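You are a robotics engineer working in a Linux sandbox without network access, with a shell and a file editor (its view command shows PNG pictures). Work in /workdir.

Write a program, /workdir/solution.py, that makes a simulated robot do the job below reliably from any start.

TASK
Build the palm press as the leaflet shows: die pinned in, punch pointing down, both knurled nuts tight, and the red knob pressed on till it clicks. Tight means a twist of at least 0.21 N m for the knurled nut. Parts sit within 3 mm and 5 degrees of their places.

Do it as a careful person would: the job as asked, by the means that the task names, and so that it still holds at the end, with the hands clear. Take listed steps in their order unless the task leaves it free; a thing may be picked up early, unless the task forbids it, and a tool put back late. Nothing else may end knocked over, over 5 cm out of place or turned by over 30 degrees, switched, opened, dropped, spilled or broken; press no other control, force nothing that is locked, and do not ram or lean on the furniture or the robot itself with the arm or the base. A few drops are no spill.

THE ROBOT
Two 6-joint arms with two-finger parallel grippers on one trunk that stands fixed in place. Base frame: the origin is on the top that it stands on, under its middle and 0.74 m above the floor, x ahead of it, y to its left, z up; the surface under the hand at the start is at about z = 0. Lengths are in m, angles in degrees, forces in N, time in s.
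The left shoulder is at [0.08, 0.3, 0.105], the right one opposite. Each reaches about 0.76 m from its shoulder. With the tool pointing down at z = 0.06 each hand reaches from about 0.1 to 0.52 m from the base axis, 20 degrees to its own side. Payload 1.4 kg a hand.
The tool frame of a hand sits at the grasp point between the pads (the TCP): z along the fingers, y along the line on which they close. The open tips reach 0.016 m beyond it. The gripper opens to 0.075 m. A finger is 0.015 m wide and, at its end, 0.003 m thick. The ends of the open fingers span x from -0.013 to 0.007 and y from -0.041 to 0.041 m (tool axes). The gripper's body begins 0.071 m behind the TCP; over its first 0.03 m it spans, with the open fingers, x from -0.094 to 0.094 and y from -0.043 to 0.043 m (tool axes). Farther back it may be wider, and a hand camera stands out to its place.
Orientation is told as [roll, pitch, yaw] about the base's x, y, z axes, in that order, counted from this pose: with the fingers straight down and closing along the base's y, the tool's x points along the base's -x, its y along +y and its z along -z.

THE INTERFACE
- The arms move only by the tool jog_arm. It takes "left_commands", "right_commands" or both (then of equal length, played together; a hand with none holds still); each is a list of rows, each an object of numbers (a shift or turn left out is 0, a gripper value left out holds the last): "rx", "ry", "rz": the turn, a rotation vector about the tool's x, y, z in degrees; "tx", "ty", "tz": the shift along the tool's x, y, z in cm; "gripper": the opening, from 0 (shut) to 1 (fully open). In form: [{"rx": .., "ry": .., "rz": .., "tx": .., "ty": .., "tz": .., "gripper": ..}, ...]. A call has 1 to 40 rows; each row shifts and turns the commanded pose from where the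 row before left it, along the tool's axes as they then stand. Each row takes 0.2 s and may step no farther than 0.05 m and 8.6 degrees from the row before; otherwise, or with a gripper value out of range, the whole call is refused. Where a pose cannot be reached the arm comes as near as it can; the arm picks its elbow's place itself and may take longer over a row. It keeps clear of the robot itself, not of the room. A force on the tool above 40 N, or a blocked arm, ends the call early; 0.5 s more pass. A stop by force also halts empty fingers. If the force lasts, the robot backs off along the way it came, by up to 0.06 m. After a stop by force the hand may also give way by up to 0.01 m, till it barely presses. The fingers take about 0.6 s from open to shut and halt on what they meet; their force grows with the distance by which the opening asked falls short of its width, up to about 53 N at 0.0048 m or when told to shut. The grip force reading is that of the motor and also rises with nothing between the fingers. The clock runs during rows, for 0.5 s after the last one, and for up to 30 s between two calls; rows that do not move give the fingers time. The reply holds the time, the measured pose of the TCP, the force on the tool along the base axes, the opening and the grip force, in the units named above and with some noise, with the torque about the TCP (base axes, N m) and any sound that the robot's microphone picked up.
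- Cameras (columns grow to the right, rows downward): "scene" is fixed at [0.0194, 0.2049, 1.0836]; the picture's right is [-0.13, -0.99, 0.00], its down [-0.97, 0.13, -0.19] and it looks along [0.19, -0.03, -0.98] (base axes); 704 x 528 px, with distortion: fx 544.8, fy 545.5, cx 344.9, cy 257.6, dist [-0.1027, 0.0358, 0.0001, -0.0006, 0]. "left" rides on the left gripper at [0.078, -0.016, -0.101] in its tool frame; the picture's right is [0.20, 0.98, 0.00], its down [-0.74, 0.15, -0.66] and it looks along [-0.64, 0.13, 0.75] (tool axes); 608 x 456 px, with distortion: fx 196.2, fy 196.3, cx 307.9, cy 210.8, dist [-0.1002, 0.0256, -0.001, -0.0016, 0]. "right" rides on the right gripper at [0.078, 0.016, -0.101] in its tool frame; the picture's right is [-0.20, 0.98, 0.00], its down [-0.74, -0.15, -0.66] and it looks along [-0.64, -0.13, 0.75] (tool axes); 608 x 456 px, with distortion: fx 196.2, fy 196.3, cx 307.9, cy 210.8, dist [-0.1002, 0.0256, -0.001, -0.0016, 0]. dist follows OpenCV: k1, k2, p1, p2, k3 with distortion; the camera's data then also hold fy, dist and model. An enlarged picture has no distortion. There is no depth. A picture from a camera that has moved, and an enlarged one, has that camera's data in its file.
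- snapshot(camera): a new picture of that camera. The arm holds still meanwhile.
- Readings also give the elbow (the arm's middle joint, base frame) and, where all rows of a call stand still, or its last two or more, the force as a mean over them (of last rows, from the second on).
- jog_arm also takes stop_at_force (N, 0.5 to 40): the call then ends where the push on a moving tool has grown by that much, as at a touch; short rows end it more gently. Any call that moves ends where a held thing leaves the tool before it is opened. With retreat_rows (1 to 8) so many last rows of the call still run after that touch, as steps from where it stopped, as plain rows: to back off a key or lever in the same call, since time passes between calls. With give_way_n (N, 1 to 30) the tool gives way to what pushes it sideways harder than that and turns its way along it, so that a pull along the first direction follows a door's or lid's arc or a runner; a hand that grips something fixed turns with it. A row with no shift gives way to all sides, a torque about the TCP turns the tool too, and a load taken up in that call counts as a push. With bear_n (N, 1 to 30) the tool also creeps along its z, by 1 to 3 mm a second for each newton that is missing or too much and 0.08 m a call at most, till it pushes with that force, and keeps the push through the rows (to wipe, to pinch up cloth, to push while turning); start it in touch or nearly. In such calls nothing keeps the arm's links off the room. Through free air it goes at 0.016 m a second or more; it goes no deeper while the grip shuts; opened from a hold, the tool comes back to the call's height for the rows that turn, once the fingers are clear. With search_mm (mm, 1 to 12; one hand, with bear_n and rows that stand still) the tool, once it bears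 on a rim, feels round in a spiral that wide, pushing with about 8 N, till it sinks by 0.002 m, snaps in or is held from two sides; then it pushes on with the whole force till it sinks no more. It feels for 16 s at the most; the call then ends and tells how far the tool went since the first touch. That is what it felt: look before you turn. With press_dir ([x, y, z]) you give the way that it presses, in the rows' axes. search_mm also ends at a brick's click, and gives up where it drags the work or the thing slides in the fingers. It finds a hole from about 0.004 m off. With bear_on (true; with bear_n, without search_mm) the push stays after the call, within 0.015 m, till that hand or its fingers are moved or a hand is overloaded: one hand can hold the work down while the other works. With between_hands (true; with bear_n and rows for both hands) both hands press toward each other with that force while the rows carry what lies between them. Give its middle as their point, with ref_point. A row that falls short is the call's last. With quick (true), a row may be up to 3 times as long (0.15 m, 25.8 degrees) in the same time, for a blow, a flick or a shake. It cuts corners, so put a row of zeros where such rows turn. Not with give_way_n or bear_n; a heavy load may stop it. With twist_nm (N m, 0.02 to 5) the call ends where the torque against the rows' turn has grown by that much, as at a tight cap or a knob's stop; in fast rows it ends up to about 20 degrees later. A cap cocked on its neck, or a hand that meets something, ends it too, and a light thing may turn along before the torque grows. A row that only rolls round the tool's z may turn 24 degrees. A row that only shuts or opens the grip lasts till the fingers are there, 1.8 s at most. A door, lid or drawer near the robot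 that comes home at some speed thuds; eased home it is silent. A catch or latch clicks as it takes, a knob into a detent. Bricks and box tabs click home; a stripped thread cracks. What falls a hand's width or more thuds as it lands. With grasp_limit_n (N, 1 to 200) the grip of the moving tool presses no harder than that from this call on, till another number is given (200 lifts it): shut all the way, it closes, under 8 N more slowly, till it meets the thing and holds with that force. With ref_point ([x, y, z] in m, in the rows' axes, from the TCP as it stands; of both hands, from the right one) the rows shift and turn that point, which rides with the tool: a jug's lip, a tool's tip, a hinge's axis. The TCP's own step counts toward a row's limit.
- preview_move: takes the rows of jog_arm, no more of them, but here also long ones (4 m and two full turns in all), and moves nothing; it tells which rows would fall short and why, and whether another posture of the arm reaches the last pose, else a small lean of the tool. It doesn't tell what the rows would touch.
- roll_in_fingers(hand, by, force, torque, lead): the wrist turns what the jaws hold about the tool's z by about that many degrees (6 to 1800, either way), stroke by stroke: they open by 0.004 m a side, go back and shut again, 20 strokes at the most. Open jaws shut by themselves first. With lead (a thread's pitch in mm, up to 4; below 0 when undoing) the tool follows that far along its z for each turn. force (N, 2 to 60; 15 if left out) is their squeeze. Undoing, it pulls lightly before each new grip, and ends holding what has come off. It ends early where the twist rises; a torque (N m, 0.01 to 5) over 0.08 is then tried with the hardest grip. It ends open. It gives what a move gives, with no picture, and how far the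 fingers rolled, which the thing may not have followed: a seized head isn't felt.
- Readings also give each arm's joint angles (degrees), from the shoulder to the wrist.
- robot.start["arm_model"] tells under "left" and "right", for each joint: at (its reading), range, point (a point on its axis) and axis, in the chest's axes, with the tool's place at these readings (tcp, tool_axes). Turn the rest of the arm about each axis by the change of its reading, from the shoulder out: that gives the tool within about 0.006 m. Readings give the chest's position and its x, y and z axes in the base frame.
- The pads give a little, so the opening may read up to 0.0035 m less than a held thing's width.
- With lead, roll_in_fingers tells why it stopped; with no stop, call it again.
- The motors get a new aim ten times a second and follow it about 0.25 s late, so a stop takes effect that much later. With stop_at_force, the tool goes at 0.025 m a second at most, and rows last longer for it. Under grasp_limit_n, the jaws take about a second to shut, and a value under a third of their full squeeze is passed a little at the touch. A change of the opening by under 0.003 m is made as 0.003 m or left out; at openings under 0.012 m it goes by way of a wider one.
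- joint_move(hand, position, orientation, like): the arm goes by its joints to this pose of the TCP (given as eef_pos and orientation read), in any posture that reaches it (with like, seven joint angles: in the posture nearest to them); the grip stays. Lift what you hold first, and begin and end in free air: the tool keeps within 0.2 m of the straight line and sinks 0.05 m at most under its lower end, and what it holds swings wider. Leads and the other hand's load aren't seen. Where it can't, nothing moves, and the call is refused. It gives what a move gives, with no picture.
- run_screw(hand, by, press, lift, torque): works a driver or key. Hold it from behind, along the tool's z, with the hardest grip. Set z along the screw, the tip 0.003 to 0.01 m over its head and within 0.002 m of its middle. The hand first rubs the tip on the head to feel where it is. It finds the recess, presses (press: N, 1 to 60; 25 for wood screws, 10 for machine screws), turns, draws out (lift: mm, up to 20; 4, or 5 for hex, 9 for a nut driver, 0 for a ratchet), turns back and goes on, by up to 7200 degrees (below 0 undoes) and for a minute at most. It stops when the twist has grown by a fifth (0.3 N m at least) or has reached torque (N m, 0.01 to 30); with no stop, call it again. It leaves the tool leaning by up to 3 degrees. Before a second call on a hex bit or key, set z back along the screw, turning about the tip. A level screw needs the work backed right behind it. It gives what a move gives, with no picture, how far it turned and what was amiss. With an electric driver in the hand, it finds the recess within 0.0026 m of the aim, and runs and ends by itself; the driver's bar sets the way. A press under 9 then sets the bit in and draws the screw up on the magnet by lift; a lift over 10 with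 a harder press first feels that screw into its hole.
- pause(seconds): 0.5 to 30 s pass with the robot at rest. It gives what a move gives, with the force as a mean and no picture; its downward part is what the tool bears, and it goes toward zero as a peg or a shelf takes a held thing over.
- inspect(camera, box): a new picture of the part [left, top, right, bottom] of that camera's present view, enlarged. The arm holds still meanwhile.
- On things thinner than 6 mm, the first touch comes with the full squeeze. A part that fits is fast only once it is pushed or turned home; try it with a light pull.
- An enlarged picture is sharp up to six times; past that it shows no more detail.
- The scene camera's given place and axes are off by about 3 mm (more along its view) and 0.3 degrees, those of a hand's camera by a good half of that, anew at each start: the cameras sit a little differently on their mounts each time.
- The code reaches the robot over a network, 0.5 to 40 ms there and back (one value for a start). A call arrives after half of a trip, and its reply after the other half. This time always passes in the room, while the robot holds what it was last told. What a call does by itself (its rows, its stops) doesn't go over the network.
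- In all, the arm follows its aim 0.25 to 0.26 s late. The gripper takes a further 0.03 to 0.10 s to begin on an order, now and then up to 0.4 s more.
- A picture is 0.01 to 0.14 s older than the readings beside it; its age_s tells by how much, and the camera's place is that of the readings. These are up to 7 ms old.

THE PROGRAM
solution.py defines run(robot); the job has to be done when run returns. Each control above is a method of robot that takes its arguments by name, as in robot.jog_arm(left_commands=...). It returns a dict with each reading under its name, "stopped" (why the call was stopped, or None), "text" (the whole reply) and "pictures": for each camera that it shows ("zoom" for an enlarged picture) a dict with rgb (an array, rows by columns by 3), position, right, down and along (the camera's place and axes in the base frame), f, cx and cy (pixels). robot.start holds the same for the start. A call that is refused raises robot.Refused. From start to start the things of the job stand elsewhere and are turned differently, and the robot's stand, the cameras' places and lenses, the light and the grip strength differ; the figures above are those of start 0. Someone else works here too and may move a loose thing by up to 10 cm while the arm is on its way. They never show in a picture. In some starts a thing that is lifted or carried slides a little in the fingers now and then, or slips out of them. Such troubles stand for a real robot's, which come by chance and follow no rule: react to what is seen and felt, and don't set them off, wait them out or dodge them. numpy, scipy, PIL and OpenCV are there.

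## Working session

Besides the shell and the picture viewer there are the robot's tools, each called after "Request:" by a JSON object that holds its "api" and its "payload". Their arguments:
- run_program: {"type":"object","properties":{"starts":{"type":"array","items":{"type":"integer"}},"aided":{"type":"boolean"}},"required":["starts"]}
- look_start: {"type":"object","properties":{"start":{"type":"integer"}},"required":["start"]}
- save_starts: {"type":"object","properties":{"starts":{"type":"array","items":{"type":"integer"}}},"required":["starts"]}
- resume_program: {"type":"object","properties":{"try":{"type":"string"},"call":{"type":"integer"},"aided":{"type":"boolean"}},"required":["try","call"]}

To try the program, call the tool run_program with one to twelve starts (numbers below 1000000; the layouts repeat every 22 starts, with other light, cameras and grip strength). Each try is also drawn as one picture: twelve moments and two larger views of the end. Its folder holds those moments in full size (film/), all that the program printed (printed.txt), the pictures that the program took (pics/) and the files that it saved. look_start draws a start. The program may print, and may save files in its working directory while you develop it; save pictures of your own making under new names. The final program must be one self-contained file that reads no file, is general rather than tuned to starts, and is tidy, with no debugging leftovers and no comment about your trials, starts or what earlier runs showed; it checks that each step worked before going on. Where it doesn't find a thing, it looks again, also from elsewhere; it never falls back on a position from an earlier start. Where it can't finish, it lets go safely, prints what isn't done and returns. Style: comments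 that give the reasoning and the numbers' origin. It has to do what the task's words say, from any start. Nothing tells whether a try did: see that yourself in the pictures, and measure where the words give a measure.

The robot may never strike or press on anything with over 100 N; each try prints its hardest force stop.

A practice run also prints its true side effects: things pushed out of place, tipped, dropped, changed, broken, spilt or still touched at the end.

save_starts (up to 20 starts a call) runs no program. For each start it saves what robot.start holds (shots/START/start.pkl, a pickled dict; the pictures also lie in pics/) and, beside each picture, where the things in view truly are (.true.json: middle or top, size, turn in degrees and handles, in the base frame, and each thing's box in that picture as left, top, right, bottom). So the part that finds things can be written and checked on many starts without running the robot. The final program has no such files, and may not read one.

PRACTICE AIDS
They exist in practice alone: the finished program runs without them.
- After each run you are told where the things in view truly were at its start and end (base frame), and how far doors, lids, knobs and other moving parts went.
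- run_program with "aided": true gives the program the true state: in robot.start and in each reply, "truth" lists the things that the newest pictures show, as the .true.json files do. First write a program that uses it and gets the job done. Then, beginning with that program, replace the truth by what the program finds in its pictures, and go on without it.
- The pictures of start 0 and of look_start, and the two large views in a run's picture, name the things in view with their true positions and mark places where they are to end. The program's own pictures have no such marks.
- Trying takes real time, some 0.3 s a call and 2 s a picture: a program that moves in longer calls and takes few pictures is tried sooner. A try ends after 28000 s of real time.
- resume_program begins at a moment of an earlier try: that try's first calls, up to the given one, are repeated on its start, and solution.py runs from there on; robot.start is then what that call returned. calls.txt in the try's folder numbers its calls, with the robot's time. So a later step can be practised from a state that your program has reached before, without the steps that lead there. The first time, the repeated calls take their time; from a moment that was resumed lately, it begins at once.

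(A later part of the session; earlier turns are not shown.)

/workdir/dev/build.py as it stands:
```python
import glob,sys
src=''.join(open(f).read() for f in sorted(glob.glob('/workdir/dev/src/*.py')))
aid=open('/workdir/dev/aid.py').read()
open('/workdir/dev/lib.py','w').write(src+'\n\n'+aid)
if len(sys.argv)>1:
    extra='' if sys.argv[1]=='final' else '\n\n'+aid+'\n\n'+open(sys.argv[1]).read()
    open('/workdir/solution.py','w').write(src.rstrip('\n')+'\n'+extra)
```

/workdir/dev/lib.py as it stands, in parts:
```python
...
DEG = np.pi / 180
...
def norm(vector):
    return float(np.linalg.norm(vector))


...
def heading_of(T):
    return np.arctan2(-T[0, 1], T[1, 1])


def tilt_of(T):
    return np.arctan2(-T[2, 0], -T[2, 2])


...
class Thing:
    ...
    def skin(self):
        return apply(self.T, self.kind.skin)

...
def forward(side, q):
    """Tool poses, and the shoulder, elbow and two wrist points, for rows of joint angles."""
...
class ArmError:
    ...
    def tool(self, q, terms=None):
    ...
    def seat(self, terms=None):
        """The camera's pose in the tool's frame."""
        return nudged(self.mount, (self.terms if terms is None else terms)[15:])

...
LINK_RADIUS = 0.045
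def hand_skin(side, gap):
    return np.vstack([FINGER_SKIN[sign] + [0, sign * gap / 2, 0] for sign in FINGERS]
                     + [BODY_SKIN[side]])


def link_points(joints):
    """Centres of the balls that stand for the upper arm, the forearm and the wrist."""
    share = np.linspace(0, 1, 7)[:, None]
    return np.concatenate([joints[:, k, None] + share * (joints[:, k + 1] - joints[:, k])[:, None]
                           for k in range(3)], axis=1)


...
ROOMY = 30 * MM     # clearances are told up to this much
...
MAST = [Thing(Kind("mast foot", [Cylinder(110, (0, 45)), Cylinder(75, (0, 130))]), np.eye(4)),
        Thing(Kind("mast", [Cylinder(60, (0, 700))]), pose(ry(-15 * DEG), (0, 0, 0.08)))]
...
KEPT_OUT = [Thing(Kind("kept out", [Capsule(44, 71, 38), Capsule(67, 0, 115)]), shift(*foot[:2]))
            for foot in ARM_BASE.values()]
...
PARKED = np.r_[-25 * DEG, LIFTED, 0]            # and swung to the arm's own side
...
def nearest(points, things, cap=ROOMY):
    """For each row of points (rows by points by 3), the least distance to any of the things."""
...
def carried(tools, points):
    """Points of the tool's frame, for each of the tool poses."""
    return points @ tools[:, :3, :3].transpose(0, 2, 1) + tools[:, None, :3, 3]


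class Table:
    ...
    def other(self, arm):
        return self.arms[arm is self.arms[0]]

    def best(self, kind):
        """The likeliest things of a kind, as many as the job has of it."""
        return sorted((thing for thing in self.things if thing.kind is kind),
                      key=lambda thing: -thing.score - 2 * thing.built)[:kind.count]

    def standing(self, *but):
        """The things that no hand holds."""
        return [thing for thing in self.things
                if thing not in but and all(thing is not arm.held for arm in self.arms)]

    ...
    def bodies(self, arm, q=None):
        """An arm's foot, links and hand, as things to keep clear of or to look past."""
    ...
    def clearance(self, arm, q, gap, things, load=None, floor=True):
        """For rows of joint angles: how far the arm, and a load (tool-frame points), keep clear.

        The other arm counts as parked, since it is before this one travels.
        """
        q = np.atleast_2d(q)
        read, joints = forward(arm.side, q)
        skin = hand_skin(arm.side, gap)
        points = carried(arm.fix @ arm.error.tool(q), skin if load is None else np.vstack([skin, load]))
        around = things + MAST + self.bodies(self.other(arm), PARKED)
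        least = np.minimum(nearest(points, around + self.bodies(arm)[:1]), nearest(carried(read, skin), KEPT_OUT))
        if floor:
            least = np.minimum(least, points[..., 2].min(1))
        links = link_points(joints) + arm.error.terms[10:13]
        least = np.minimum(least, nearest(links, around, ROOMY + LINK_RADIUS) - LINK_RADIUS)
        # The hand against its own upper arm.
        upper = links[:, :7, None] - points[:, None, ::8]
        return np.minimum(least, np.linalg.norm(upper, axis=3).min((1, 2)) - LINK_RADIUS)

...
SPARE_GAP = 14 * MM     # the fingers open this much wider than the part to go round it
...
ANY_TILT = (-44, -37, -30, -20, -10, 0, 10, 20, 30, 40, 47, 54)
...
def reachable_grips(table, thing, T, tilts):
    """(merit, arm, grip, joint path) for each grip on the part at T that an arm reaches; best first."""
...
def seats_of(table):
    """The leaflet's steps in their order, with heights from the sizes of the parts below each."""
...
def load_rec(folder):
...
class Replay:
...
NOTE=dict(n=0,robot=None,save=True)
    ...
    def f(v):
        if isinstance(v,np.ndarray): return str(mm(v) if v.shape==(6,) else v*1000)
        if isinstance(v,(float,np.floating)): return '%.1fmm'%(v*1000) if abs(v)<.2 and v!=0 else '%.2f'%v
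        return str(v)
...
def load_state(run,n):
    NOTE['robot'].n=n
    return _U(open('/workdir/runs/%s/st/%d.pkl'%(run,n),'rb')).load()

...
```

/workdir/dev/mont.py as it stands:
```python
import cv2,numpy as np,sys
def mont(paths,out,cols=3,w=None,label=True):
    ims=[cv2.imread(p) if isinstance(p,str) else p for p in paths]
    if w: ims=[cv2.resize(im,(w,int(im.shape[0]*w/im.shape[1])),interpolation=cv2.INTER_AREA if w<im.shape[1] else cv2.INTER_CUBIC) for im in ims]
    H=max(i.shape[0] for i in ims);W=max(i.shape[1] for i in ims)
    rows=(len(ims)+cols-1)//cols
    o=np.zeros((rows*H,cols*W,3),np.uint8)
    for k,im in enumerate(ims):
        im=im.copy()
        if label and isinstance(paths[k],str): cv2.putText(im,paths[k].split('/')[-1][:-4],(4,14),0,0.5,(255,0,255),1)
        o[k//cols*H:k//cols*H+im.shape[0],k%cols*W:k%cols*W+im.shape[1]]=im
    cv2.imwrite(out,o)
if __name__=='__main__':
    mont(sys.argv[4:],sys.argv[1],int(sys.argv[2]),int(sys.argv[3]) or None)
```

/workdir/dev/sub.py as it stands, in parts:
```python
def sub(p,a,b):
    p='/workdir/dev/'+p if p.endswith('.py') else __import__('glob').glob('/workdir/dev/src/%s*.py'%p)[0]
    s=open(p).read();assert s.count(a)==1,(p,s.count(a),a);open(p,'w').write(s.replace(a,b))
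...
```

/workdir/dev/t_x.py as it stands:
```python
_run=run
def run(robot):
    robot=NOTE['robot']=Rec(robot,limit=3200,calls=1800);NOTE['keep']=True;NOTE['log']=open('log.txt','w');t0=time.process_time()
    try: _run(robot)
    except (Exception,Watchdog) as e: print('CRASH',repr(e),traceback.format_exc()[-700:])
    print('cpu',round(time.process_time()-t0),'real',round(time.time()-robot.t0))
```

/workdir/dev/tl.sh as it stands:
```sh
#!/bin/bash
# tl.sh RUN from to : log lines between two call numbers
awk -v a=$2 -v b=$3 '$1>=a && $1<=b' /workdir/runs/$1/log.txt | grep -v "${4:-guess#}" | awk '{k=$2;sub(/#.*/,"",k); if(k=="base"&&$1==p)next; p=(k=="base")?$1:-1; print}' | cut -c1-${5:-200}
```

```bash
cd /workdir/dev; cat > o_71b.py <<'E'
from lib import *
class N: n=0
NOTE['robot']=N()
run=sys.argv[1];fs=sorted(int(f[:-4]) for f in os.listdir('/workdir/runs/%s/st'%run))
tb,num=load_state(run,fs[int(sys.argv[2])]);seat=seats_of(tb)[num]
thing=[t for t in tb.best(seat.kind) if not t.built][0]
for merit,arm,grip,path in reachable_grips(tb,thing,thing.T,ANY_TILT):
    if grip.key[0]!=0: continue
    gap=grip.width+SPARE_GAP;skin=hand_skin(arm.side,gap)
    read,joints=forward(arm.side,path)
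    ko=nearest(carried(read,skin),KEPT_OUT).min()
    P=carried(arm.error.tool(path),skin)
    links=link_points(joints)+arm.error.terms[10:13]
    around=tb.standing(thing)+MAST+tb.bodies(tb.other(arm),PARKED)
    lk=(nearest(links,around,ROOMY+LINK_RADIUS)-LINK_RADIUS).min()
    d=np.linalg.norm(links[:,:7,None]-P[:,None,::8],axis=3);i=np.unravel_index(d.argmin(),d.shape)
    foot=nearest(P,[tb.bodies(a)[0] for a in tb.arms]).min();th=nearest(P,tb.standing(thing)).min();oth=nearest(P,tb.bodies(tb.other(arm),PARKED)).min()
    if ko>-.002 or arm.side=='right': print(arm.side,'h%d t%d'%(heading_of(thing.T@grip.T)/DEG,tilt_of(thing.T@grip.T)/DEG),'m%.2f ko %.0f foot %.0f things %.0f other %.0f links %.0f upper %.0f floor %.0f'%(merit,ko*1e3,foot*1e3,th*1e3,oth*1e3,lk*1e3,d.min()*1e3,P[...,2].min()*1e3),i[:2],skin[::8][i[2]]*1000,np.round(path[0]/DEG))
E
python3 o_71b.py 033_start71 -1; cat o_pv4.py | head -40; cat t_pv.py | head -40
```

```text
right h75 t40 m0.89 ko -35 foot -22 things 30 other -36 links -3 upper 276 floor 3 (np.int64(3), np.int64(6)) [  96.      4.15 -122.  ] [84. 54. 56. 30. 95.  5.]
right h90 t40 m0.89 ko -32 foot -18 things 30 other -35 links 11 upper 272 floor 3 (np.int64(3), np.int64(6)) [  96.   30. -122.] [81. 54. 56. 30. 84. -8.]
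right h60 t40 m0.88 ko -45 foot -30 things 30 other -40 links -19 upper 272 floor 3 (np.int64(3), np.int64(6)) [  96.      4.15 -122.  ] [ 86.  57.  50.  36. 106.  19.]
right h105 t39 m0.88 ko -33 foot -19 things 30 other -37 links 24 upper 257 floor 3 (np.int64(3), np.int64(6)) [  96.   30. -122.] [ 79.  57.  49.  36.  73. -22.]
right h75 t46 m0.86 ko -36 foot -22 things 30 other -35 links 12 upper 323 floor 3 (np.int64(3), np.int64(6)) [  96.      4.15 -122.  ] [84. 47. 71. 14. 96.  5.]
right h90 t47 m0.86 ko -32 foot -18 things 30 other -34 links 27 upper 320 floor 3 (np.int64(3), np.int64(6)) [  96.   30. -122.] [81. 48. 71. 14. 83. -8.]
right h60 t47 m0.85 ko -45 foot -30 things 30 other -40 links -6 upper 320 floor 3 (np.int64(3), np.int64(6)) [ -38.34  -28.44 -140.  ] [ 87.  50.  66.  19. 109.  17.]
right h105 t47 m0.85 ko -33 foot -19 things 30 other -36 links 30 upper 309 floor 3 (np.int64(3), np.int64(6)) [  96.   30. -122.] [ 78.  50.  66.  19.  70. -20.]
right h45 t47 m0.85 ko -58 foot -42 things 30 other -45 links -25 upper 298 floor 3 (np.int64(3), np.int64(6)) [ -38.34  -28.44 -140.  ] [ 89.  56.  54.  32. 120.  32.]
right h120 t46 m0.84 ko -33 foot -20 things 26 other -33 links 30 upper 291 floor 3 (np.int64(3), np.int64(6)) [  96.   30. -122.] [ 76.  56.  54.  32.  59. -35.]
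right h75 t54 m0.83 ko -36 foot -22 things 30 other -36 links 26 upper 343 floor -8 (np.int64(3), np.int64(6)) [ -15.56    2.83 -140.  ] [84. 44. 83. -1. 97.  4.]
right h90 t53 m0.83 ko -32 foot -18 things 30 other -33 links 30 upper 342 floor -8 (np.int64(3), np.int64(6)) [ -15.56    2.83 -140.  ] [81. 44. 83. -1. 82. -7.]
right h60 t54 m0.82 ko -45 foot -30 things 30 other -40 links 8 upper 332 floor -8 (np.int64(3), np.int64(6)) [ -38.34  -28.44 -140.  ] [ 88.  46.  78.   4. 111.  16.]
right h105 t54 m0.82 ko -30 foot -17 things 30 other -29 links 30 upper 334 floor -8 (np.int64(3), np.int64(6)) [ -49.66   28.44 -140.  ] [ 77.  46.  78.   4.  67. -19.]
right h45 t54 m0.82 ko -58 foot -42 things 30 other -44 links -11 upper 314 floor -8 (np.int64(3), np.int64(6)) [ -38.34  -28.44 -140.  ] [ 90.  51.  67.  17. 125.  29.]
right h120 t54 m0.81 ko -24 foot -12 things 24 other -20 links 30 upper 315 floor -8 (np.int64(3), np.int64(6)) [ -49.66   28.44 -140.  ] [ 75.  52.  67.  17.  54. -32.]
right h30 t54 m0.81 ko -65 foot -44 things 30 other -44 links -28 upper 277 floor -8 (np.int64(3), np.int64(6)) [ -38.34  -28.44 -140.  ] [ 92.  63.  43.  41. 135.  47.]
right h135 t54 m0.81 ko -15 foot -2 things 14 other -8 links 30 upper 278 floor -8 (np.int64(3), np.int64(6)) [ -49.66   28.44 -140.  ] [ 73.  63.  42.  41.  44. -50.]
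left h60 t-29 m0.80 ko -0 foot 4 things 30 other 30 links 30 upper 40 floor 3 (np.int64(3), np.int64(0)) [  7.    34.04 -20.57] [-40.   1. 144.  63.  82.  17.]
left h30 t-37 m0.77 ko -1 foot 11 things 5 other 30 links 30 upper 36 floor 3 (np.int64(2), np.int64(2)) [ 96.    -2.   -95.85] [-21.  13. 136.  67.  86.   7.]
left h45 t-36 m0.77 ko 1 foot 7 things 23 other 30 links 30 upper 44 floor 3 (np.int64(2), np.int64(2)) [ 96.    -2.   -95.85] [-31.  11. 138.  66.  83.  11.]
left h60 t-37 m0.77 ko 5 foot 4 things 30 other 30 links 30 upper 43 floor 3 (np.int64(3), np.int64(0)) [  7.    34.04 -20.57] [-42.   9. 141.  65.  81.  15.]
left h45 t-43 m0.74 ko 9 foot 7 things 23 other 30 links 30 upper 44 floor -10 (np.int64(2), np.int64(2)) [ 96.    -2.   -95.85] [-32.  19. 135.  68.  83.   9.]
left h60 t-44 m0.74 ko 6 foot 5 things 30 other 30 links 30 upper 47 floor -10 (np.int64(3), np.int64(0)) [  7.    34.04 -20.57] [-43.  17. 138.  67.  80.  13.]
left h-29 t-44 m0.72 ko 1 foot 9 things -9 other 30 links 30 upper 24 floor -10 (np.int64(2), np.int64(2)) [ 96.   -19.23 -88.  ] [ 20.  19. 134.  68.  98.  -8.]
left h30 t-43 m0.67 ko 12 foot 12 things 5 other 30 links 30 upper 38 floor -10 (np.int64(2), np.int64(2)) [ 96.    -2.   -95.85] [-22.  21. 133.  69.  86.   6.]
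left h-14 t-43 m0.66 ko 8 foot 14 things -8 other 30 links 30 upper 26 floor -10 (np.int64(2), np.int64(2)) [ 96.   -19.23 -88.  ] [  9.  21. 133.  69.  95.  -4.]
left h15 t-44 m0.63 ko 12 foot 17 things -9 other 30 links 30 upper 33 floor -10 (np.int64(2), np.int64(2)) [ 93.46  -4.15 -88.  ] [-11.  21. 132.  70.  89.   3.]
left h0 t-43 m0.63 ko 11 foot 19 things -7 other 30 links 30 upper 31 floor -10 (np.int64(2), np.int64(2)) [ 93.46  -4.15 -88.  ] [ -1.  21. 132.  70.  92.  -1.]
from lib import *
B,F=pickle.load(open('pv2.pkl','rb'))
B=[b for b in B if b[1]<2 and 'other' not in b[3]]
S={g:hand_skin('left',g) for g in (.036,.075)}
P=[];SS=[]
for g,w,T,*_ in B:
    p=(apply(T,S[g])-[.06,.3*(1-2*w),0])*1000;k=np.argsort(np.hypot(p[:,0],p[:,1]*.6))[:900];P.append(p[k]);SS.append(S[g][k]*1000)
P=np.array(P);SS=np.array(SS)
def dist(x,full=False):
    L,h,r,z0,z1,r2,x0=x[:7]
    a=np.sqrt((P[...,0]-x0)**2+np.maximum(np.abs(P[...,1])-L,0)**2+(P[...,2]-h)**2)-r
    b=np.sqrt(P[...,0]**2+P[...,1]**2+(P[...,2]-np.clip(P[...,2],z0,z1))**2)-r2
    d=np.minimum(a,b)
    return (d.min(1),d.argmin(1),a.min(1)<b.min(1)) if full else d.min(1)
r=least_squares(dist,[50,35,55,80,130,62,0],loss='soft_l1',f_scale=3,diff_step=1e-2,x_scale=10);print(r.x,np.percentile(r.fun,[0,2,10,50,90,98,100]))
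d,k,low=dist(r.x,True);s=SS[np.arange(len(k)),k]
for name,m in (('tip',s[:,2]>-10),('finger',(s[:,2]<=-10)&(s[:,2]>-63)),('cam',(s[:,2]<=-63)&(s[:,0]>30)),('back',(s[:,2]<=-63)&(s[:,0]<-60)),('mid',(s[:,2]<=-63)&(s[:,0]>=-60)&(s[:,0]<=30))):
    for l in (True,False):
        x=d[m&(low==l)]
        if len(x): print(name,l,len(x),np.percentile(x,[0,10,50,90,100]).round())
def run(robot):
    table=Table(robot);arm=table.arms[0];t0=time.time()
    for a in table.arms: table.park(a)
    def rows(Ts):
        now=arm.command;out=[]
        for T in Ts:
            st=inv(now)@T;now=T
            out.append(dict(zip(("tx","ty","tz","rx","ry","rz"),map(float,np.r_[st[:3,3]*100,turn_of(st[:3,:3])/DEG]))))
        return out
    rng=np.random.default_rng(0);data=[]
    for gap in (.036,.075):
      arm.set_gap(gap);got=0
      for it in range(20000):
        if got>=(700 if gap<.05 else 200) or time.time()-t0>400: break
        what=rng.choice(3,p=[.6,.25,.15]);c=[np.array([.06,.3,0]),np.array([.06,-.3,0]),np.zeros(3)][what]
        phi=rng.uniform(-150,150)*DEG if what==0 else rng.uniform(-10,110)*DEG
        d=np.array([np.cos(phi),np.sin(phi),0]);z=rng.choice([.015,.03,.06]);head=rng.uniform(-np.pi,np.pi);tilt=rng.uniform(-44,50)*DEG
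        Ts=np.array([hand(c+d*r+UP*z,head,tilt) for r in np.arange(.24,.04,-.006)])
        q=inverse('left',Ts);ok=joint_room(q)>2*DEG
        if not ok.any(): continue
        a=ok.argmax();b=a+np.argmin(np.r_[ok[a:],False])
        if b-a<10: continue
        Ts=Ts[a:b][:33];q0=q[a];up=inverse('left',raised(Ts[0],.03))[0]
        if not joint_room(up)>DEG: continue
        lift=np.r_[q0[0],LIFTED,q0[5]]
        pre=forward('left',np.vstack([np.linspace(arm.q,lift,4)[1:],np.linspace(lift,up,5)[1:]]))[0]
        try: r=robot.preview_move(left_commands=rows([*pre,*Ts]))
        except robot.Refused as e: continue
        got+=1;data.append((gap,what,len(pre),Ts,r['text'].split("'truth'")[0][:400]))
    pickle.dump(data,open('pv.pkl','wb'));print(len(data),time.time()-t0)
```

```bash
cd /workdir/dev; cat sub.py; cat > e7.py <<'E'
from sub import *
sub('50','''        # The hand against its own upper arm.
        upper = links[:, :7, None] - points[:, None, ::8]
        return np.minimum(least, np.linalg.norm(upper, axis=3).min((1, 2)) - LINK_RADIUS)''','''        # The hand against its own upper arm, which is slimmer than the joints at its ends.
        upper = links[:, :7, None] - points[:, None, ::8]
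        return np.minimum(least, np.linalg.norm(upper, axis=3).min((1, 2)) - 0.8 * LINK_RADIUS)''')
E
python3 e7.py; python3 build.py t_x.py; python3 o_71.py 033_start71 -1 | grep -v ' 0.00$'; ./tl.sh 033_start106 640 720 | head -70
```

```text
def sub(p,a,b):
    p='/workdir/dev/'+p if p.endswith('.py') else __import__('glob').glob('/workdir/dev/src/%s*.py'%p)[0]
    s=open(p).read();assert s.count(a)==1,(p,s.count(a),a);open(p,'w').write(s.replace(a,b))
def between(p,a,b,new):
    "replace from the start of a up to (not including) b; b=None: to the end"
    p='/workdir/dev/'+p if p.endswith('.py') else __import__('glob').glob('/workdir/dev/src/%s*.py'%p)[0]
    s=open(p).read();assert s.count(a)==1,(p,s.count(a),a);i=s.index(a);j=len(s) if b is None else s.index(b,i+1);open(p,'w').write(s[:i]+new+s[j:])
[130.87 305.18   9.94] [array([ 0.  ,  0.  , -0.96]), array([-10.18,  -1.41,  -1.52])]
left 0 h60 t-37 m0.77 ko 5 foot 4 things 30 other 30 all 4 floor 3 0.28
left 2 h60 t-37 m0.08 ko 4 foot 5 things 30 other 30 all 4 floor 11 0.27
left 2 h45 t-36 m0.07 ko 6 foot 8 things 24 other 30 all 6 floor 11 0.37
640 lying#240 crosshead merit=0.76 ag=0.95 moved=[ 0.49 -2.99  3.55  0.01 -0.07 -0.46] at=[ 330.25 -205.3     9.51]
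642 lying#241 crosshead merit=0.81 ag=0.93 moved=[-0.91  2.15 -0.15 -0.08  0.04 -0.02] at=[ 329.34 -203.14    9.36]
649 TROUBLE  why=the left hand is held 9 mm off its aim
653 =====plan crosshead merit=747.01 at=[ 329.34 -203.14    9.36] lean=0 how=('left', 0, 40, -94, 40, -90, 0) release=0.00
655 lying#242 crosshead merit=0.81 ag=0.94 moved=[ 2.49  2.21 -0.21 -0.03 -0.33  0.45] at=[ 331.8  -200.92    9.15]
657 lying#243 crosshead merit=0.69 ag=0.71 moved=[ 0.09  4.   -0.55 -0.4  -0.38 -0.1 ] at=[ 331.85 -196.88    8.6 ]
662 shut  gap=29.6mm force=54.90 aim=[ 0.01  0.52 -0.22  0.11  0.02  0.07] pulled=[ 0.31 -1.03  1.14 -0.54 -0.04 -0.35]
663 held#244 crosshead ag=0.70 moved=[ 0.04 -4.21 -0.4  -0.02 -1.72 -0.14] grip=[ 0.28 -0.17 18.95]
663 slid#245 crosshead ag=0.70 moved=[ 0.04 -4.21 -0.4  -0.02 -1.72 -0.14] grip=[ 0.28 -0.17 18.95]
664 seating  merit=852.11 release=0.00
668 held#246 crosshead ag=0.71 moved=[ 0.01 -1.27 -0.21 -0.35 -0.49 -0.11] grip=[-0.52 -0.2  19.92]
671 base#247 press base ag=0.68 moved=[-0.03  0.38 -0.21  0.12  0.08  0.17]
674 lower  aim=24.0mm off=[ 0.89 -1.86  0.67 -0.26 -0.45  0.14] force=[2.6, 0.6, -1.4] push=7.1mm
675 held#250 crosshead ag=0.68 moved=[-0.02  0.6   0.16  0.24 -0.   -0.01] grip=[-0.18 -0.22 19.42]
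677 base#251 press base ag=0.72 moved=[ 0.21 -0.12  0.    0.05 -0.03  0.09]
686 start  off=[-1.55  0.88  0.53  0.02  0.21 -0.03]
687 lower  aim=19.0mm off=[ 2.08 -1.02  2.13 -0.32 -0.45  0.05] force=[0.2, 0.1, -0.7] push=7.7mm
688 lower  aim=17.2mm off=[ 0.5   0.06  1.3  -0.11 -0.32  0.01] force=[2.4, -1.6, -1.2] push=3.4mm
689 lower  aim=14.5mm off=[-0.25 -0.68  0.24 -0.1  -0.17 -0.11] force=[0.8, 0.0, -1.9] push=5.0mm
690 lower  aim=0.00 off=[ 0.92 -0.07  2.91 -0.19 -0.16  0.19] force=[1.1, -0.9, -2.9] push=4.0mm
691 lower  aim=0.00 off=[ 0.27 -0.48  1.02 -0.09 -0.09  0.02] force=[0.8, 0.2, -1.5] push=8.0mm
691 down  by=1.0mm
697 base#253 press base ag=0.45 moved=[-0.09 -0.93  0.2  -0.03 -0.17 -0.26]
698 after#256 crosshead ag=0.78 off=[-0.24  1.17  0.8  -0.02 -4.95  0.07] shown=0.92
698 state  x=(10,)
698 =====plan knurled nut merit=754.87 at=[371.73 -69.83   8.71] lean=0 how=('left', 0, 10, -15, 10, -15, 0) release=0.00
700 lying#257 knurled nut merit=0.55 ag=0.60 moved=[ 0.94 -2.39  0.54  0.08 -0.17 -0.01] at=[372.64 -72.23   9.25]
702 lying#258 knurled nut merit=0.51 ag=0.57 moved=[-0.39 -0.55  0.15 -0.17 -0.25  0.02] at=[372.21 -72.76   9.39]
713 shut  gap=28.1mm force=54.80 aim=[-1.04  1.81 -1.74  0.43  0.22  0.13] pulled=[-1.22  1.    0.16  0.06  0.19  0.01]
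714 held#259 knurled nut ag=109.3mm moved=[ 0.33  0.97 -0.15 -0.75  0.75 -0.02] grip=[-2.84 -1.04 10.68]
714 slid#260 knurled nut ag=109.3mm moved=[ 0.33  0.97 -0.15 -0.75  0.75 -0.02] grip=[-2.84 -1.04 10.68]
714 TROUBLE  why=the knurled nut does not sit in the fingers as it was taken
717 seating  merit=662.08 release=0.00
719 held#261 knurled nut ag=118.1mm moved=[ 0.19 -0.09  0.   -0.98  0.27 -0.01] grip=[-2.88 -2.03 10.52]
719 slid#262 knurled nut ag=0.21 moved=[-3.82  3.17 -0.06  6.2  11.24  0.24] grip=[ 0.18 -1.32 10.24]
719 TROUBLE  why=the knurled nut does not sit in the fingers as it was taken
```

```bash
cd /workdir/dev; ./tl.sh 033_start106 720 905 "guess#\|stroke\|twist\|lower" | head -70; ls /workdir/runs/033_start106/n | sed -n 257,264p; python3 mont.py /workdir/view/a.png 3 500 /workdir/runs/033_start106/n/25[7-9]_*.jpg /workdir/runs/033_start106/n/26[0-2]_*.jpg
```

```text
722 seating  merit=662.08 release=0.00
733 =====plan knurled nut merit=785.78 at=[260.14 -99.51  10.17] lean=0 how=('left', 0, 10, -60, 10, -15, 0) release=0.00
735 lying#263 knurled nut merit=0.68 ag=0.62 moved=[-1.19  1.89 -0.87  0.22  0.14  0.  ] at=[258.98 -97.65   9.3 ]
737 lying#264 knurled nut merit=0.65 ag=0.57 moved=[ 0.11  0.36 -0.01 -0.09  0.01 -0.  ] at=[259.09 -97.28   9.29]
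746 shut  gap=28.3mm force=55.50 aim=[-0.52 -0.44  0.33 -0.02 -0.01  0.15] pulled=[ 0.49  0.1  -0.11  0.03 -0.08 -0.18]
747 held#265 knurled nut ag=0.67 moved=[ 0.36 -0.02  0.34  0.13 -0.57  0.  ] grip=[ 0.6   0.39 11.43]
748 seating  merit=785.54 release=0.00
751 held#266 knurled nut ag=0.66 moved=[-0.01  0.03  0.07  0.02 -0.1  -0.  ] grip=[ 0.62  0.41 11.35]
754 base#267 press base ag=0.79 moved=[ 0.62 -0.41 -0.16 -0.15  0.06 -0.11]
756 held#270 knurled nut ag=0.66 moved=[-0.09 -0.01  0.06 -0.02  0.06 -0.  ] grip=[ 0.68  0.39 11.28]
759 base#271 press base ag=0.79 moved=[-0.01  0.11 -0.62  0.16 -0.02 -0.04]
762 start  off=[-0.35 -0.12 -0.16  0.08  0.   -0.08]
765 on stud  by=6.0mm
877 base#274 press base ag=0.68 moved=[-0.17 -0.17  0.32 -0.04 -0.03 -0.01]
878 after#277 knurled nut ag=0.57 off=[ 0.48 -0.08 -0.88  0.01 -0.03 -0.  ] shown=0.94
878 state  x=(11,)
878 =====plan knurled nut merit=717.49 at=[ 515.81 -227.96    8.92] lean=0 how=('right', 0, 20, 15, 20, 90, 0) release=0.00
881 lying#278 knurled nut merit=0.65 ag=0.60 moved=[-0.14  1.7   0.76 -0.02 -0.31  0.02] at=[ 515.63 -226.25    9.69]
883 lying#279 knurled nut merit=0.66 ag=0.58 moved=[-0.39 -0.25 -0.15 -0.12  0.01 -0.01] at=[ 515.24 -226.48    9.54]
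893 shut  gap=28.3mm force=55.10 aim=[-0.22 -0.56 -0.47  0.11 -0.15 -0.01] pulled=[-0.29  0.79 -0.12  0.11 -0.08 -0.16]
894 held#280 knurled nut ag=0.27 moved=[ 0.87  0.83  1.39  2.54 -2.93  0.03] grip=[-0.48 -0.07 10.81]
894 slid#281 knurled nut ag=0.27 moved=[ 0.87  0.83  1.39  2.54 -2.93  0.03] grip=[-0.48 -0.07 10.81]
894 TROUBLE  why=the knurled nut does not sit in the fingers as it was taken
897 seating  merit=675.01 release=0.00
900 held#282 knurled nut ag=126.0mm moved=[ 0.46  0.87 -0.02  0.51  0.21 -0.  ] grip=[-0.26 -0.87 12.2 ]
900 slid#283 knurled nut ag=0.29 moved=[ 0.02  4.66 -0.2   6.39 -0.31 -0.05] grip=[-2.87 -0.33 13.41]
900 TROUBLE  why=the knurled nut does not sit in the fingers as it was taken
903 seating  merit=675.01 release=0.00
257_lying.jpg
258_lying.jpg
259_held.jpg
260_slid.jpg
261_held.jpg
262_slid.jpg
263_lying.jpg
264_lying.jpg
```

View /workdir/view/a.png

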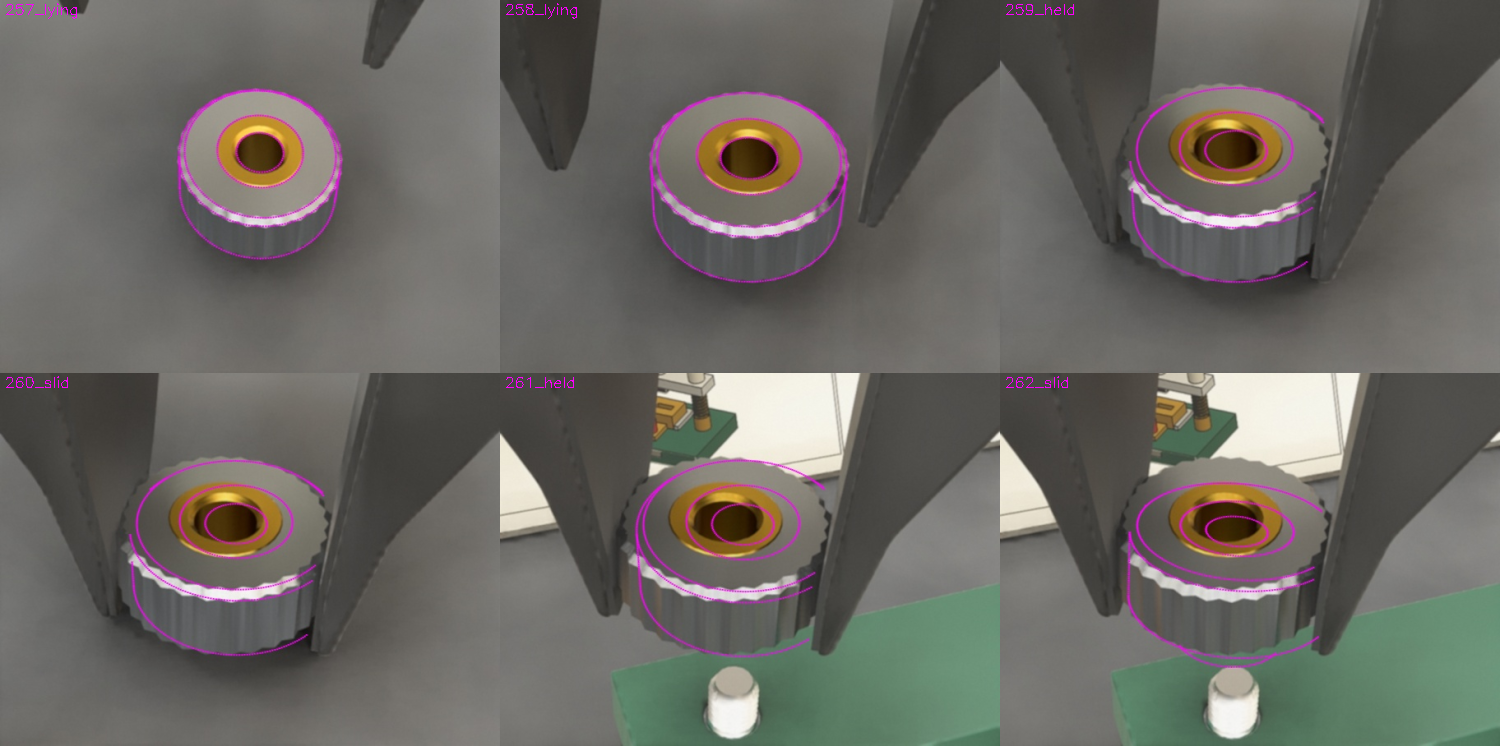

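```bash
cd /workdir/dev; cat > o_calls.py <<'E'
from lib import *
run,a,b=sys.argv[1],int(sys.argv[2]),int(sys.argv[3])
for n,name,kw,r in load_rec('/workdir/runs/'+run):
    if a<=n<=b and name not in('inspect','snapshot'):
        side='left' if 'left_commands' in kw or kw.get('hand')=='left' else 'right'
        rows=kw.get(side+'_commands',[])
        print(n,name,side,len(rows),'sum',np.round([sum(x.get(k,0) for x in rows) for k in('tx','ty','tz')],2),'pos',np.array(r[side+'_eef_pos'])*1000,'ori',r[side+'_orientation'],'F',r[side+'_contact_force'],'gap',r[side+'_finger_gap'],'q',np.delete(r[side+'_joint angles'],2),r['stopped'] or '')
E
python3 o_calls.py 033_start106 640 662; echo; ./tl.sh 033_start107 625 720 | head -60
```

```text
641 jog_arm left 5 sum [ 0.75 -0.09  1.36] pos [ 343.5 -211.8   48.2] ori [5.9, -31.6, -98.6] F [6.3, -7.7, 1.3] gap 0.0435 q [ 59.3  61.5  31.7  57.8  75.5 -33.9] 
643 jog_arm left 5 sum [ 0.85 -0.44  1.1 ] pos [ 340.1 -208.5   30.5] ori [5.8, -31.7, -98.6] F [1.8, -3.5, -0.1] gap 0.0435 q [ 59.4  58.   42.6  50.5  75.4 -33.8] 
644 jog_arm left 3 sum [0.85 0.2  0.64] pos [ 341.6 -207.5   28.7] ori [5.9, -31.6, -98.7] F [-1.4, 2.3, -0.9] gap 0.0435 q [ 59.2  57.9  43.   50.1  75.4 -34.1] 
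645 jog_arm left 3 sum [-0.3  -0.13  0.07] pos [ 342.4 -210.1   32.6] ori [6.4, -32.1, -99.0] F [-3.6, 6.1, -1.9] gap 0.0435 q [ 59.2  58.   42.3  50.2  75.4 -34. ] 
646 jog_arm left 3 sum [ 0.21 -0.1   0.22] pos [ 342.  -210.4   32.9] ori [6.3, -32.1, -99.0] F [-1.2, 2.8, -0.2] gap 0.0435 q [ 59.3  58.1  41.9  50.5  75.4 -34. ] 
647 jog_arm left 3 sum [ 0.94 -0.16  0.49] pos [ 343.1 -208.7   28.3] ori [5.5, -31.4, -98.4] F [-2.3, 3.4, -0.4] gap 0.0435 q [ 59.1  59.4  40.2  51.9  75.3 -34. ] 
648 jog_arm left 3 sum [-1.47  0.42 -1.35] pos [ 342.6 -210.2   27.3] ori [5.7, -31.4, -98.4] F [-0.7, 0.4, -0.9] gap 0.0435 q [ 59.3  59.4  40.5  51.4  75.5 -33.8] 
649 jog_arm left 3 sum [-1.2   0.35 -0.85] pos [ 345.6 -215.1   40.3] ori [7.2, -33.2, -99.3] F [2.0, -3.6, -0.5] gap 0.0435 q [ 59.2  58.7  39.7  50.9  75.2 -33.9] 
650 joint_move left 0 sum [0 0 0] pos [ 344.9 -215.1   40.2] ori [7.1, -33.1, -99.4] F [-0.1, -0.9, 0.8] gap 0.0435 q [ 59.2  58.7  39.7  50.9  75.2 -33.9] 
651 jog_arm left 2 sum [-0.  0.  0.] pos [ 345.2 -214.9   40.1] ori [7.1, -33.1, -99.3] F [-3.0, 4.0, -1.7] gap 0.0435 q [ 59.2  58.7  39.6  50.9  75.2 -33.9] 
652 jog_arm left 4 sum [-1.14  0.29 -1.5 ] pos [ 346.2 -218.7   68.4] ori [8.5, -34.5, -100.2] F [-4.7, 7.9, -1.3] gap 0.0435 q [ 59.3  58.8  33.5  55.1  75.3 -33.9] 
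653 joint_move left 0 sum [0 0 0] pos [ 346.5 -218.6   66.9] ori [8.5, -34.4, -100.2] F [-4.4, 6.1, -2.1] gap 0.0435 q [ 59.3  58.9  33.9  54.8  75.3 -33.9] 
654 jog_arm left 6 sum [-0.61  0.12 -2.4 ] pos [ 343.9 -208.    79.9] ori [8.0, -42.0, -100.5] F [3.4, -6.6, 1.5] gap 0.0435 q [ 57.2  46.3  56.9  38.7  69.3 -33. ] 
656 jog_arm left 5 sum [ 2.77 -0.17  2.39] pos [ 345.  -207.8   57.7] ori [8.1, -42.3, -100.0] F [1.8, -3.5, 1.5] gap 0.0435 q [ 57.2  46.2  62.3  32.9  69.5 -32.4] 
658 jog_arm left 7 sum [ 1.55 -0.19  0.72] pos [ 344.8 -199.8   29.8] ori [7.8, -41.7, -99.7] F [-0.9, -0.6, -0.9] gap 0.0435 q [ 56.8  45.8  69.   27.2  69.6 -32.8] 
659 jog_arm left 3 sum [-0.32 -0.42  0.19] pos [ 343.4 -200.8   29.9] ori [8.0, -41.8, -99.9] F [3.3, -5.2, 0.2] gap 0.0435 q [ 56.9  45.8  69.1  27.1  69.5 -32.9] 
660 jog_arm left 3 sum [0.08 0.34 0.26] pos [ 344.7 -200.3   29.6] ori [8.0, -41.8, -99.9] F [-1.4, 2.2, -1.7] gap 0.0435 q [ 56.8  45.8  69.1  27.   69.5 -32.9] 
661 jog_arm left 3 sum [ 0.  0. -0.] pos [ 345.1 -201.3   30.7] ori [8.3, -42.3, -100.4] F [0.5, -1.4, -0.7] gap 0.0327 q [ 56.7  45.8  69.2  26.6  69.2 -33.1] 
662 jog_arm left 5 sum [ 0. -0. -0.] pos [ 345.  -201.3   30.8] ori [8.2, -42.3, -100.4] F [1.0, -3.1, 0.9] gap 0.0296 q [ 56.7  45.8  69.2  26.6  69.2 -33.1] 

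630 start  off=[ 0.18 -1.08  0.56 -0.19 -0.24 -0.09]
631 lower  aim=19.0mm off=[ 1.12  1.11  1.94  0.21 -0.31  0.17] force=[1.1, 0.4, 0.4] push=5.8mm
632 lower  aim=17.0mm off=[ 1.26  1.34  3.52  0.64 -0.73  0.06] force=[3.3, 0.6, 0.8] push=5.6mm
633 lower  aim=16.5mm off=[ 1.45  1.05  3.82  0.63 -0.64  0.  ] force=[1.3, 0.8, 1.5] push=11.5mm
636 felt  off=[ 2.72  2.68 19.29  5.23 -4.32  1.2 ] text=None
638 held#204 crosshead ag=0.31 moved=[ 0.34  0.16  1.11  0.21 -0.1  -0.36] grip=[ 2.95 -0.01 11.91]
638 slid#205 crosshead ag=0.54 moved=[ 0.23 -3.26  0.11 -5.12  0.12 -0.33] grip=[ 5.96  0.07 11.46]
639 base#206 press base ag=0.90 moved=[ 0.08  0.01  0.1   0.   -0.01  0.01]
645 start  off=[-0.15 -0.3   0.38  0.04 -0.03  0.05]
646 lower  aim=18.9mm off=[ 1.05  0.11  1.3   0.15 -0.19 -0.05] force=[3.1, 2.2, -1.8] push=0.8mm
647 lower  aim=16.2mm off=[ 1.46  0.43  3.28  0.28 -0.52  0.04] force=[3.1, 2.0, 1.1] push=4.3mm
648 lower  aim=15.5mm off=[ 1.16  0.82  3.59  0.27 -0.52  0.05] force=[2.7, 0.6, 3.2] push=11.6mm
651 felt  off=[ 1.08  3.72 18.22  6.02 -3.97  1.65] text=None
652 TROUBLE  why=the crosshead does not go in
655 seating  merit=861.95 release=0.00
657 held#207 crosshead ag=0.37 moved=[-0.28 -1.39 -1.48 -2.73  0.94 -0.69] grip=[ 7.7   0.22 12.11]
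657 slid#208 crosshead ag=0.55 moved=[-0.29 -1.9   1.27 -5.56 -0.62  0.5 ] grip=[6.39 0.46 9.71]
659 base#209 press base ag=0.73 moved=[-0.07  0.97  0.16 -0.39  0.1  -0.05]
661 lower  aim=24.0mm off=[ 0.19 -0.57 -0.44  0.19 -0.06 -0.02] force=[3.5, 1.5, -1.1] push=-0.7mm
662 held#211 crosshead ag=0.53 moved=[ 0.13 -0.38 -0.17 -0.6   0.59 -0.47] grip=[6.74 0.27 9.64]
663 base#212 press base ag=0.86 moved=[-0.68  0.21  0.2   0.07  0.09  0.09]
667 start  off=[-0.23  0.18  0.1   0.1   0.08  0.07]
668 lower  aim=18.6mm off=[ 0.39  0.14  1.48  0.34 -0.37  0.01] force=[4.1, 1.1, 0.4] push=2.3mm
669 lower  aim=16.1mm off=[ 0.26  0.6   3.68  0.23 -0.3  -0.03] force=[2.6, 0.7, 2.9] push=8.4mm
672 felt  off=[ 0.2   4.62 18.07  7.95 -1.87  0.08] text=None
674 held#213 crosshead ag=0.31 moved=[ 0.02  0.33  0.74  0.39 -0.39  0.09] grip=[6.04 0.3  9.26]
674 slid#214 crosshead ag=0.51 moved=[-0.15 -4.56  1.68 -7.89  0.12  0.22] grip=[8.54 0.45 5.99]
676 base#215 press base ag=0.62 moved=[ 0.66 -0.07 -0.33  0.28 -0.09 -0.17]
680 start  off=[ 0.09 -0.02  0.17  0.16  0.1  -0.05]
681 lower  aim=18.7mm off=[ 0.09  0.4   1.68  0.16  0.04 -0.02] force=[2.3, 0.3, -2.0] push=2.5mm
682 lower  aim=16.4mm off=[ 0.91  1.55  3.5   0.54 -0.91  0.09] force=[3.7, -0.2, 1.7] push=6.5mm
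685 felt  off=[ 0.28  7.88 10.1  13.23 -2.45  1.09] text=None
686 lower  aim=0.00 off=[-0.46  6.81 17.02  3.52 -1.48  0.93] force=[-3.8, -1.6, 1.3] push=27.6mm
686 TROUBLE  why=the crosshead is pushed 7 mm aside
689 seating  merit=327.36 release=0.00
693 lower  aim=5.7mm off=[ 0.77  1.62  2.47  0.48 -0.26 -0.07] force=[-0.4, -2.0, -2.7] push=12.0mm
696 =====plan crosshead merit=663.39 at=[340.74 281.57   9.01] lean=1 how=('left', 0, 30, 60, 29, -90, 0) release=0.00
699 lying#217 crosshead merit=0.65 ag=0.82 moved=[ 6.11  8.66 -1.76 -0.11  0.5  -0.82] at=[346.91 290.24   7.25]
701 lying#218 crosshead merit=0.79 ag=0.90 moved=[ 0.16  1.91 -0.05  0.18 -0.06  0.16] at=[347.06 292.14   7.2 ]
706 shut  gap=29.6mm force=59.40 aim=[-0.04  0.2  -0.6   0.18  0.18 -0.26] pulled=[ 0.81 -0.1   0.18 -0.08 -0.15 -0.01]
707 held#219 crosshead ag=0.86 moved=[ 0.11 -1.41  0.47  0.62  0.92 -0.15] grip=[ 1.98 -0.31 13.84]
708 seating  merit=739.89 release=0.00
711 held#220 crosshead ag=0.78 moved=[-0.09 -1.35 -0.76 -0.19  1.59 -0.14] grip=[ 1.19 -0.19 15.16]
711 slid#221 crosshead ag=0.78 moved=[-0.09 -1.35 -0.76 -0.19  1.59 -0.14] grip=[ 1.19 -0.19 15.16]
713 base#222 press base ag=0.59 moved=[-0.52 -0.34  0.56  0.4  -0.51  0.13]
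716 lower  aim=24.0mm off=[ 1.63 -3.31  1.27 -0.57 -0.24 -0.08] force=[4.6, -5.8, -0.6] push=-1.2mm
717 held#224 crosshead ag=0.79 moved=[ 0.01  0.54  0.22 -0.03 -1.87  0.01] grip=[ 1.55 -0.37 14.7 ]
718 base#225 press base ag=0.79 moved=[-0.23 -0.05 -0.45  0.06  0.03 -0.  ]
```

```bash
cd /workdir/dev; ./tl.sh 033_start107 600 630 | head -30; ls /workdir/runs/033_start107/n | sed -n 190,206p | tr '\n' ' '; python3 mont.py /workdir/view/a.png 3 600 /workdir/runs/033_start107/n/19[4-6]_*.jpg /workdir/runs/033_start107/n/20[0-9]_held*.jpg /workdir/runs/033_start107/n/205*
```

```text
600 felt  off=[ 2.14  2.36 20.04  4.16 -3.23  0.2 ] text=None
602 held#199 crosshead ag=0.63 moved=[ 0.02 -1.29  0.2  -2.98 -0.1   0.08] grip=[ 2.25  0.29 13.47]
603 base#200 press base ag=0.94 moved=[-0.05  0.19  0.15  0.03  0.01  0.02]
612 start  off=[ 0.91  0.77  0.96  0.1  -0.18  0.06]
613 lower  aim=19.5mm off=[ 0.55  0.27  2.4  -0.   -0.09  0.09] force=[3.3, 1.4, -0.6] push=2.2mm
614 lower  aim=17.9mm off=[ 0.75  1.09  3.39  0.43 -0.71  0.13] force=[3.8, 0.7, 1.2] push=5.9mm
615 lower  aim=17.2mm off=[ 1.37 -0.09  3.13  0.42 -0.62 -0.33] force=[0.9, 0.4, 2.1] push=12.1mm
618 felt  off=[ 1.82  2.56 19.86  5.27 -3.9   1.2 ] text=None
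620 held#201 crosshead ag=0.55 moved=[ 0.   -1.9   0.03 -3.8  -0.19  0.03] grip=[ 3.6   0.31 12.83]
620 slid#202 crosshead ag=0.55 moved=[ 0.   -1.9   0.03 -3.8  -0.19  0.03] grip=[ 3.6   0.31 12.83]
621 base#203 press base ag=0.92 moved=[ 0.12  0.3  -0.03 -0.03 -0.05  0.  ]
630 start  off=[ 0.18 -1.08  0.56 -0.19 -0.24 -0.09]
190_lying.jpg 191_held.jpg 192_held.jpg 193_base.jpg 194_base.jpg 195_held.jpg 196_base.jpg 197_held.jpg 198_base.jpg 199_held.jpg 200_base.jpg 201_held.jpg 202_slid.jpg 203_base.jpg 204_held.jpg 205_slid.jpg 206_base.jpg 
```

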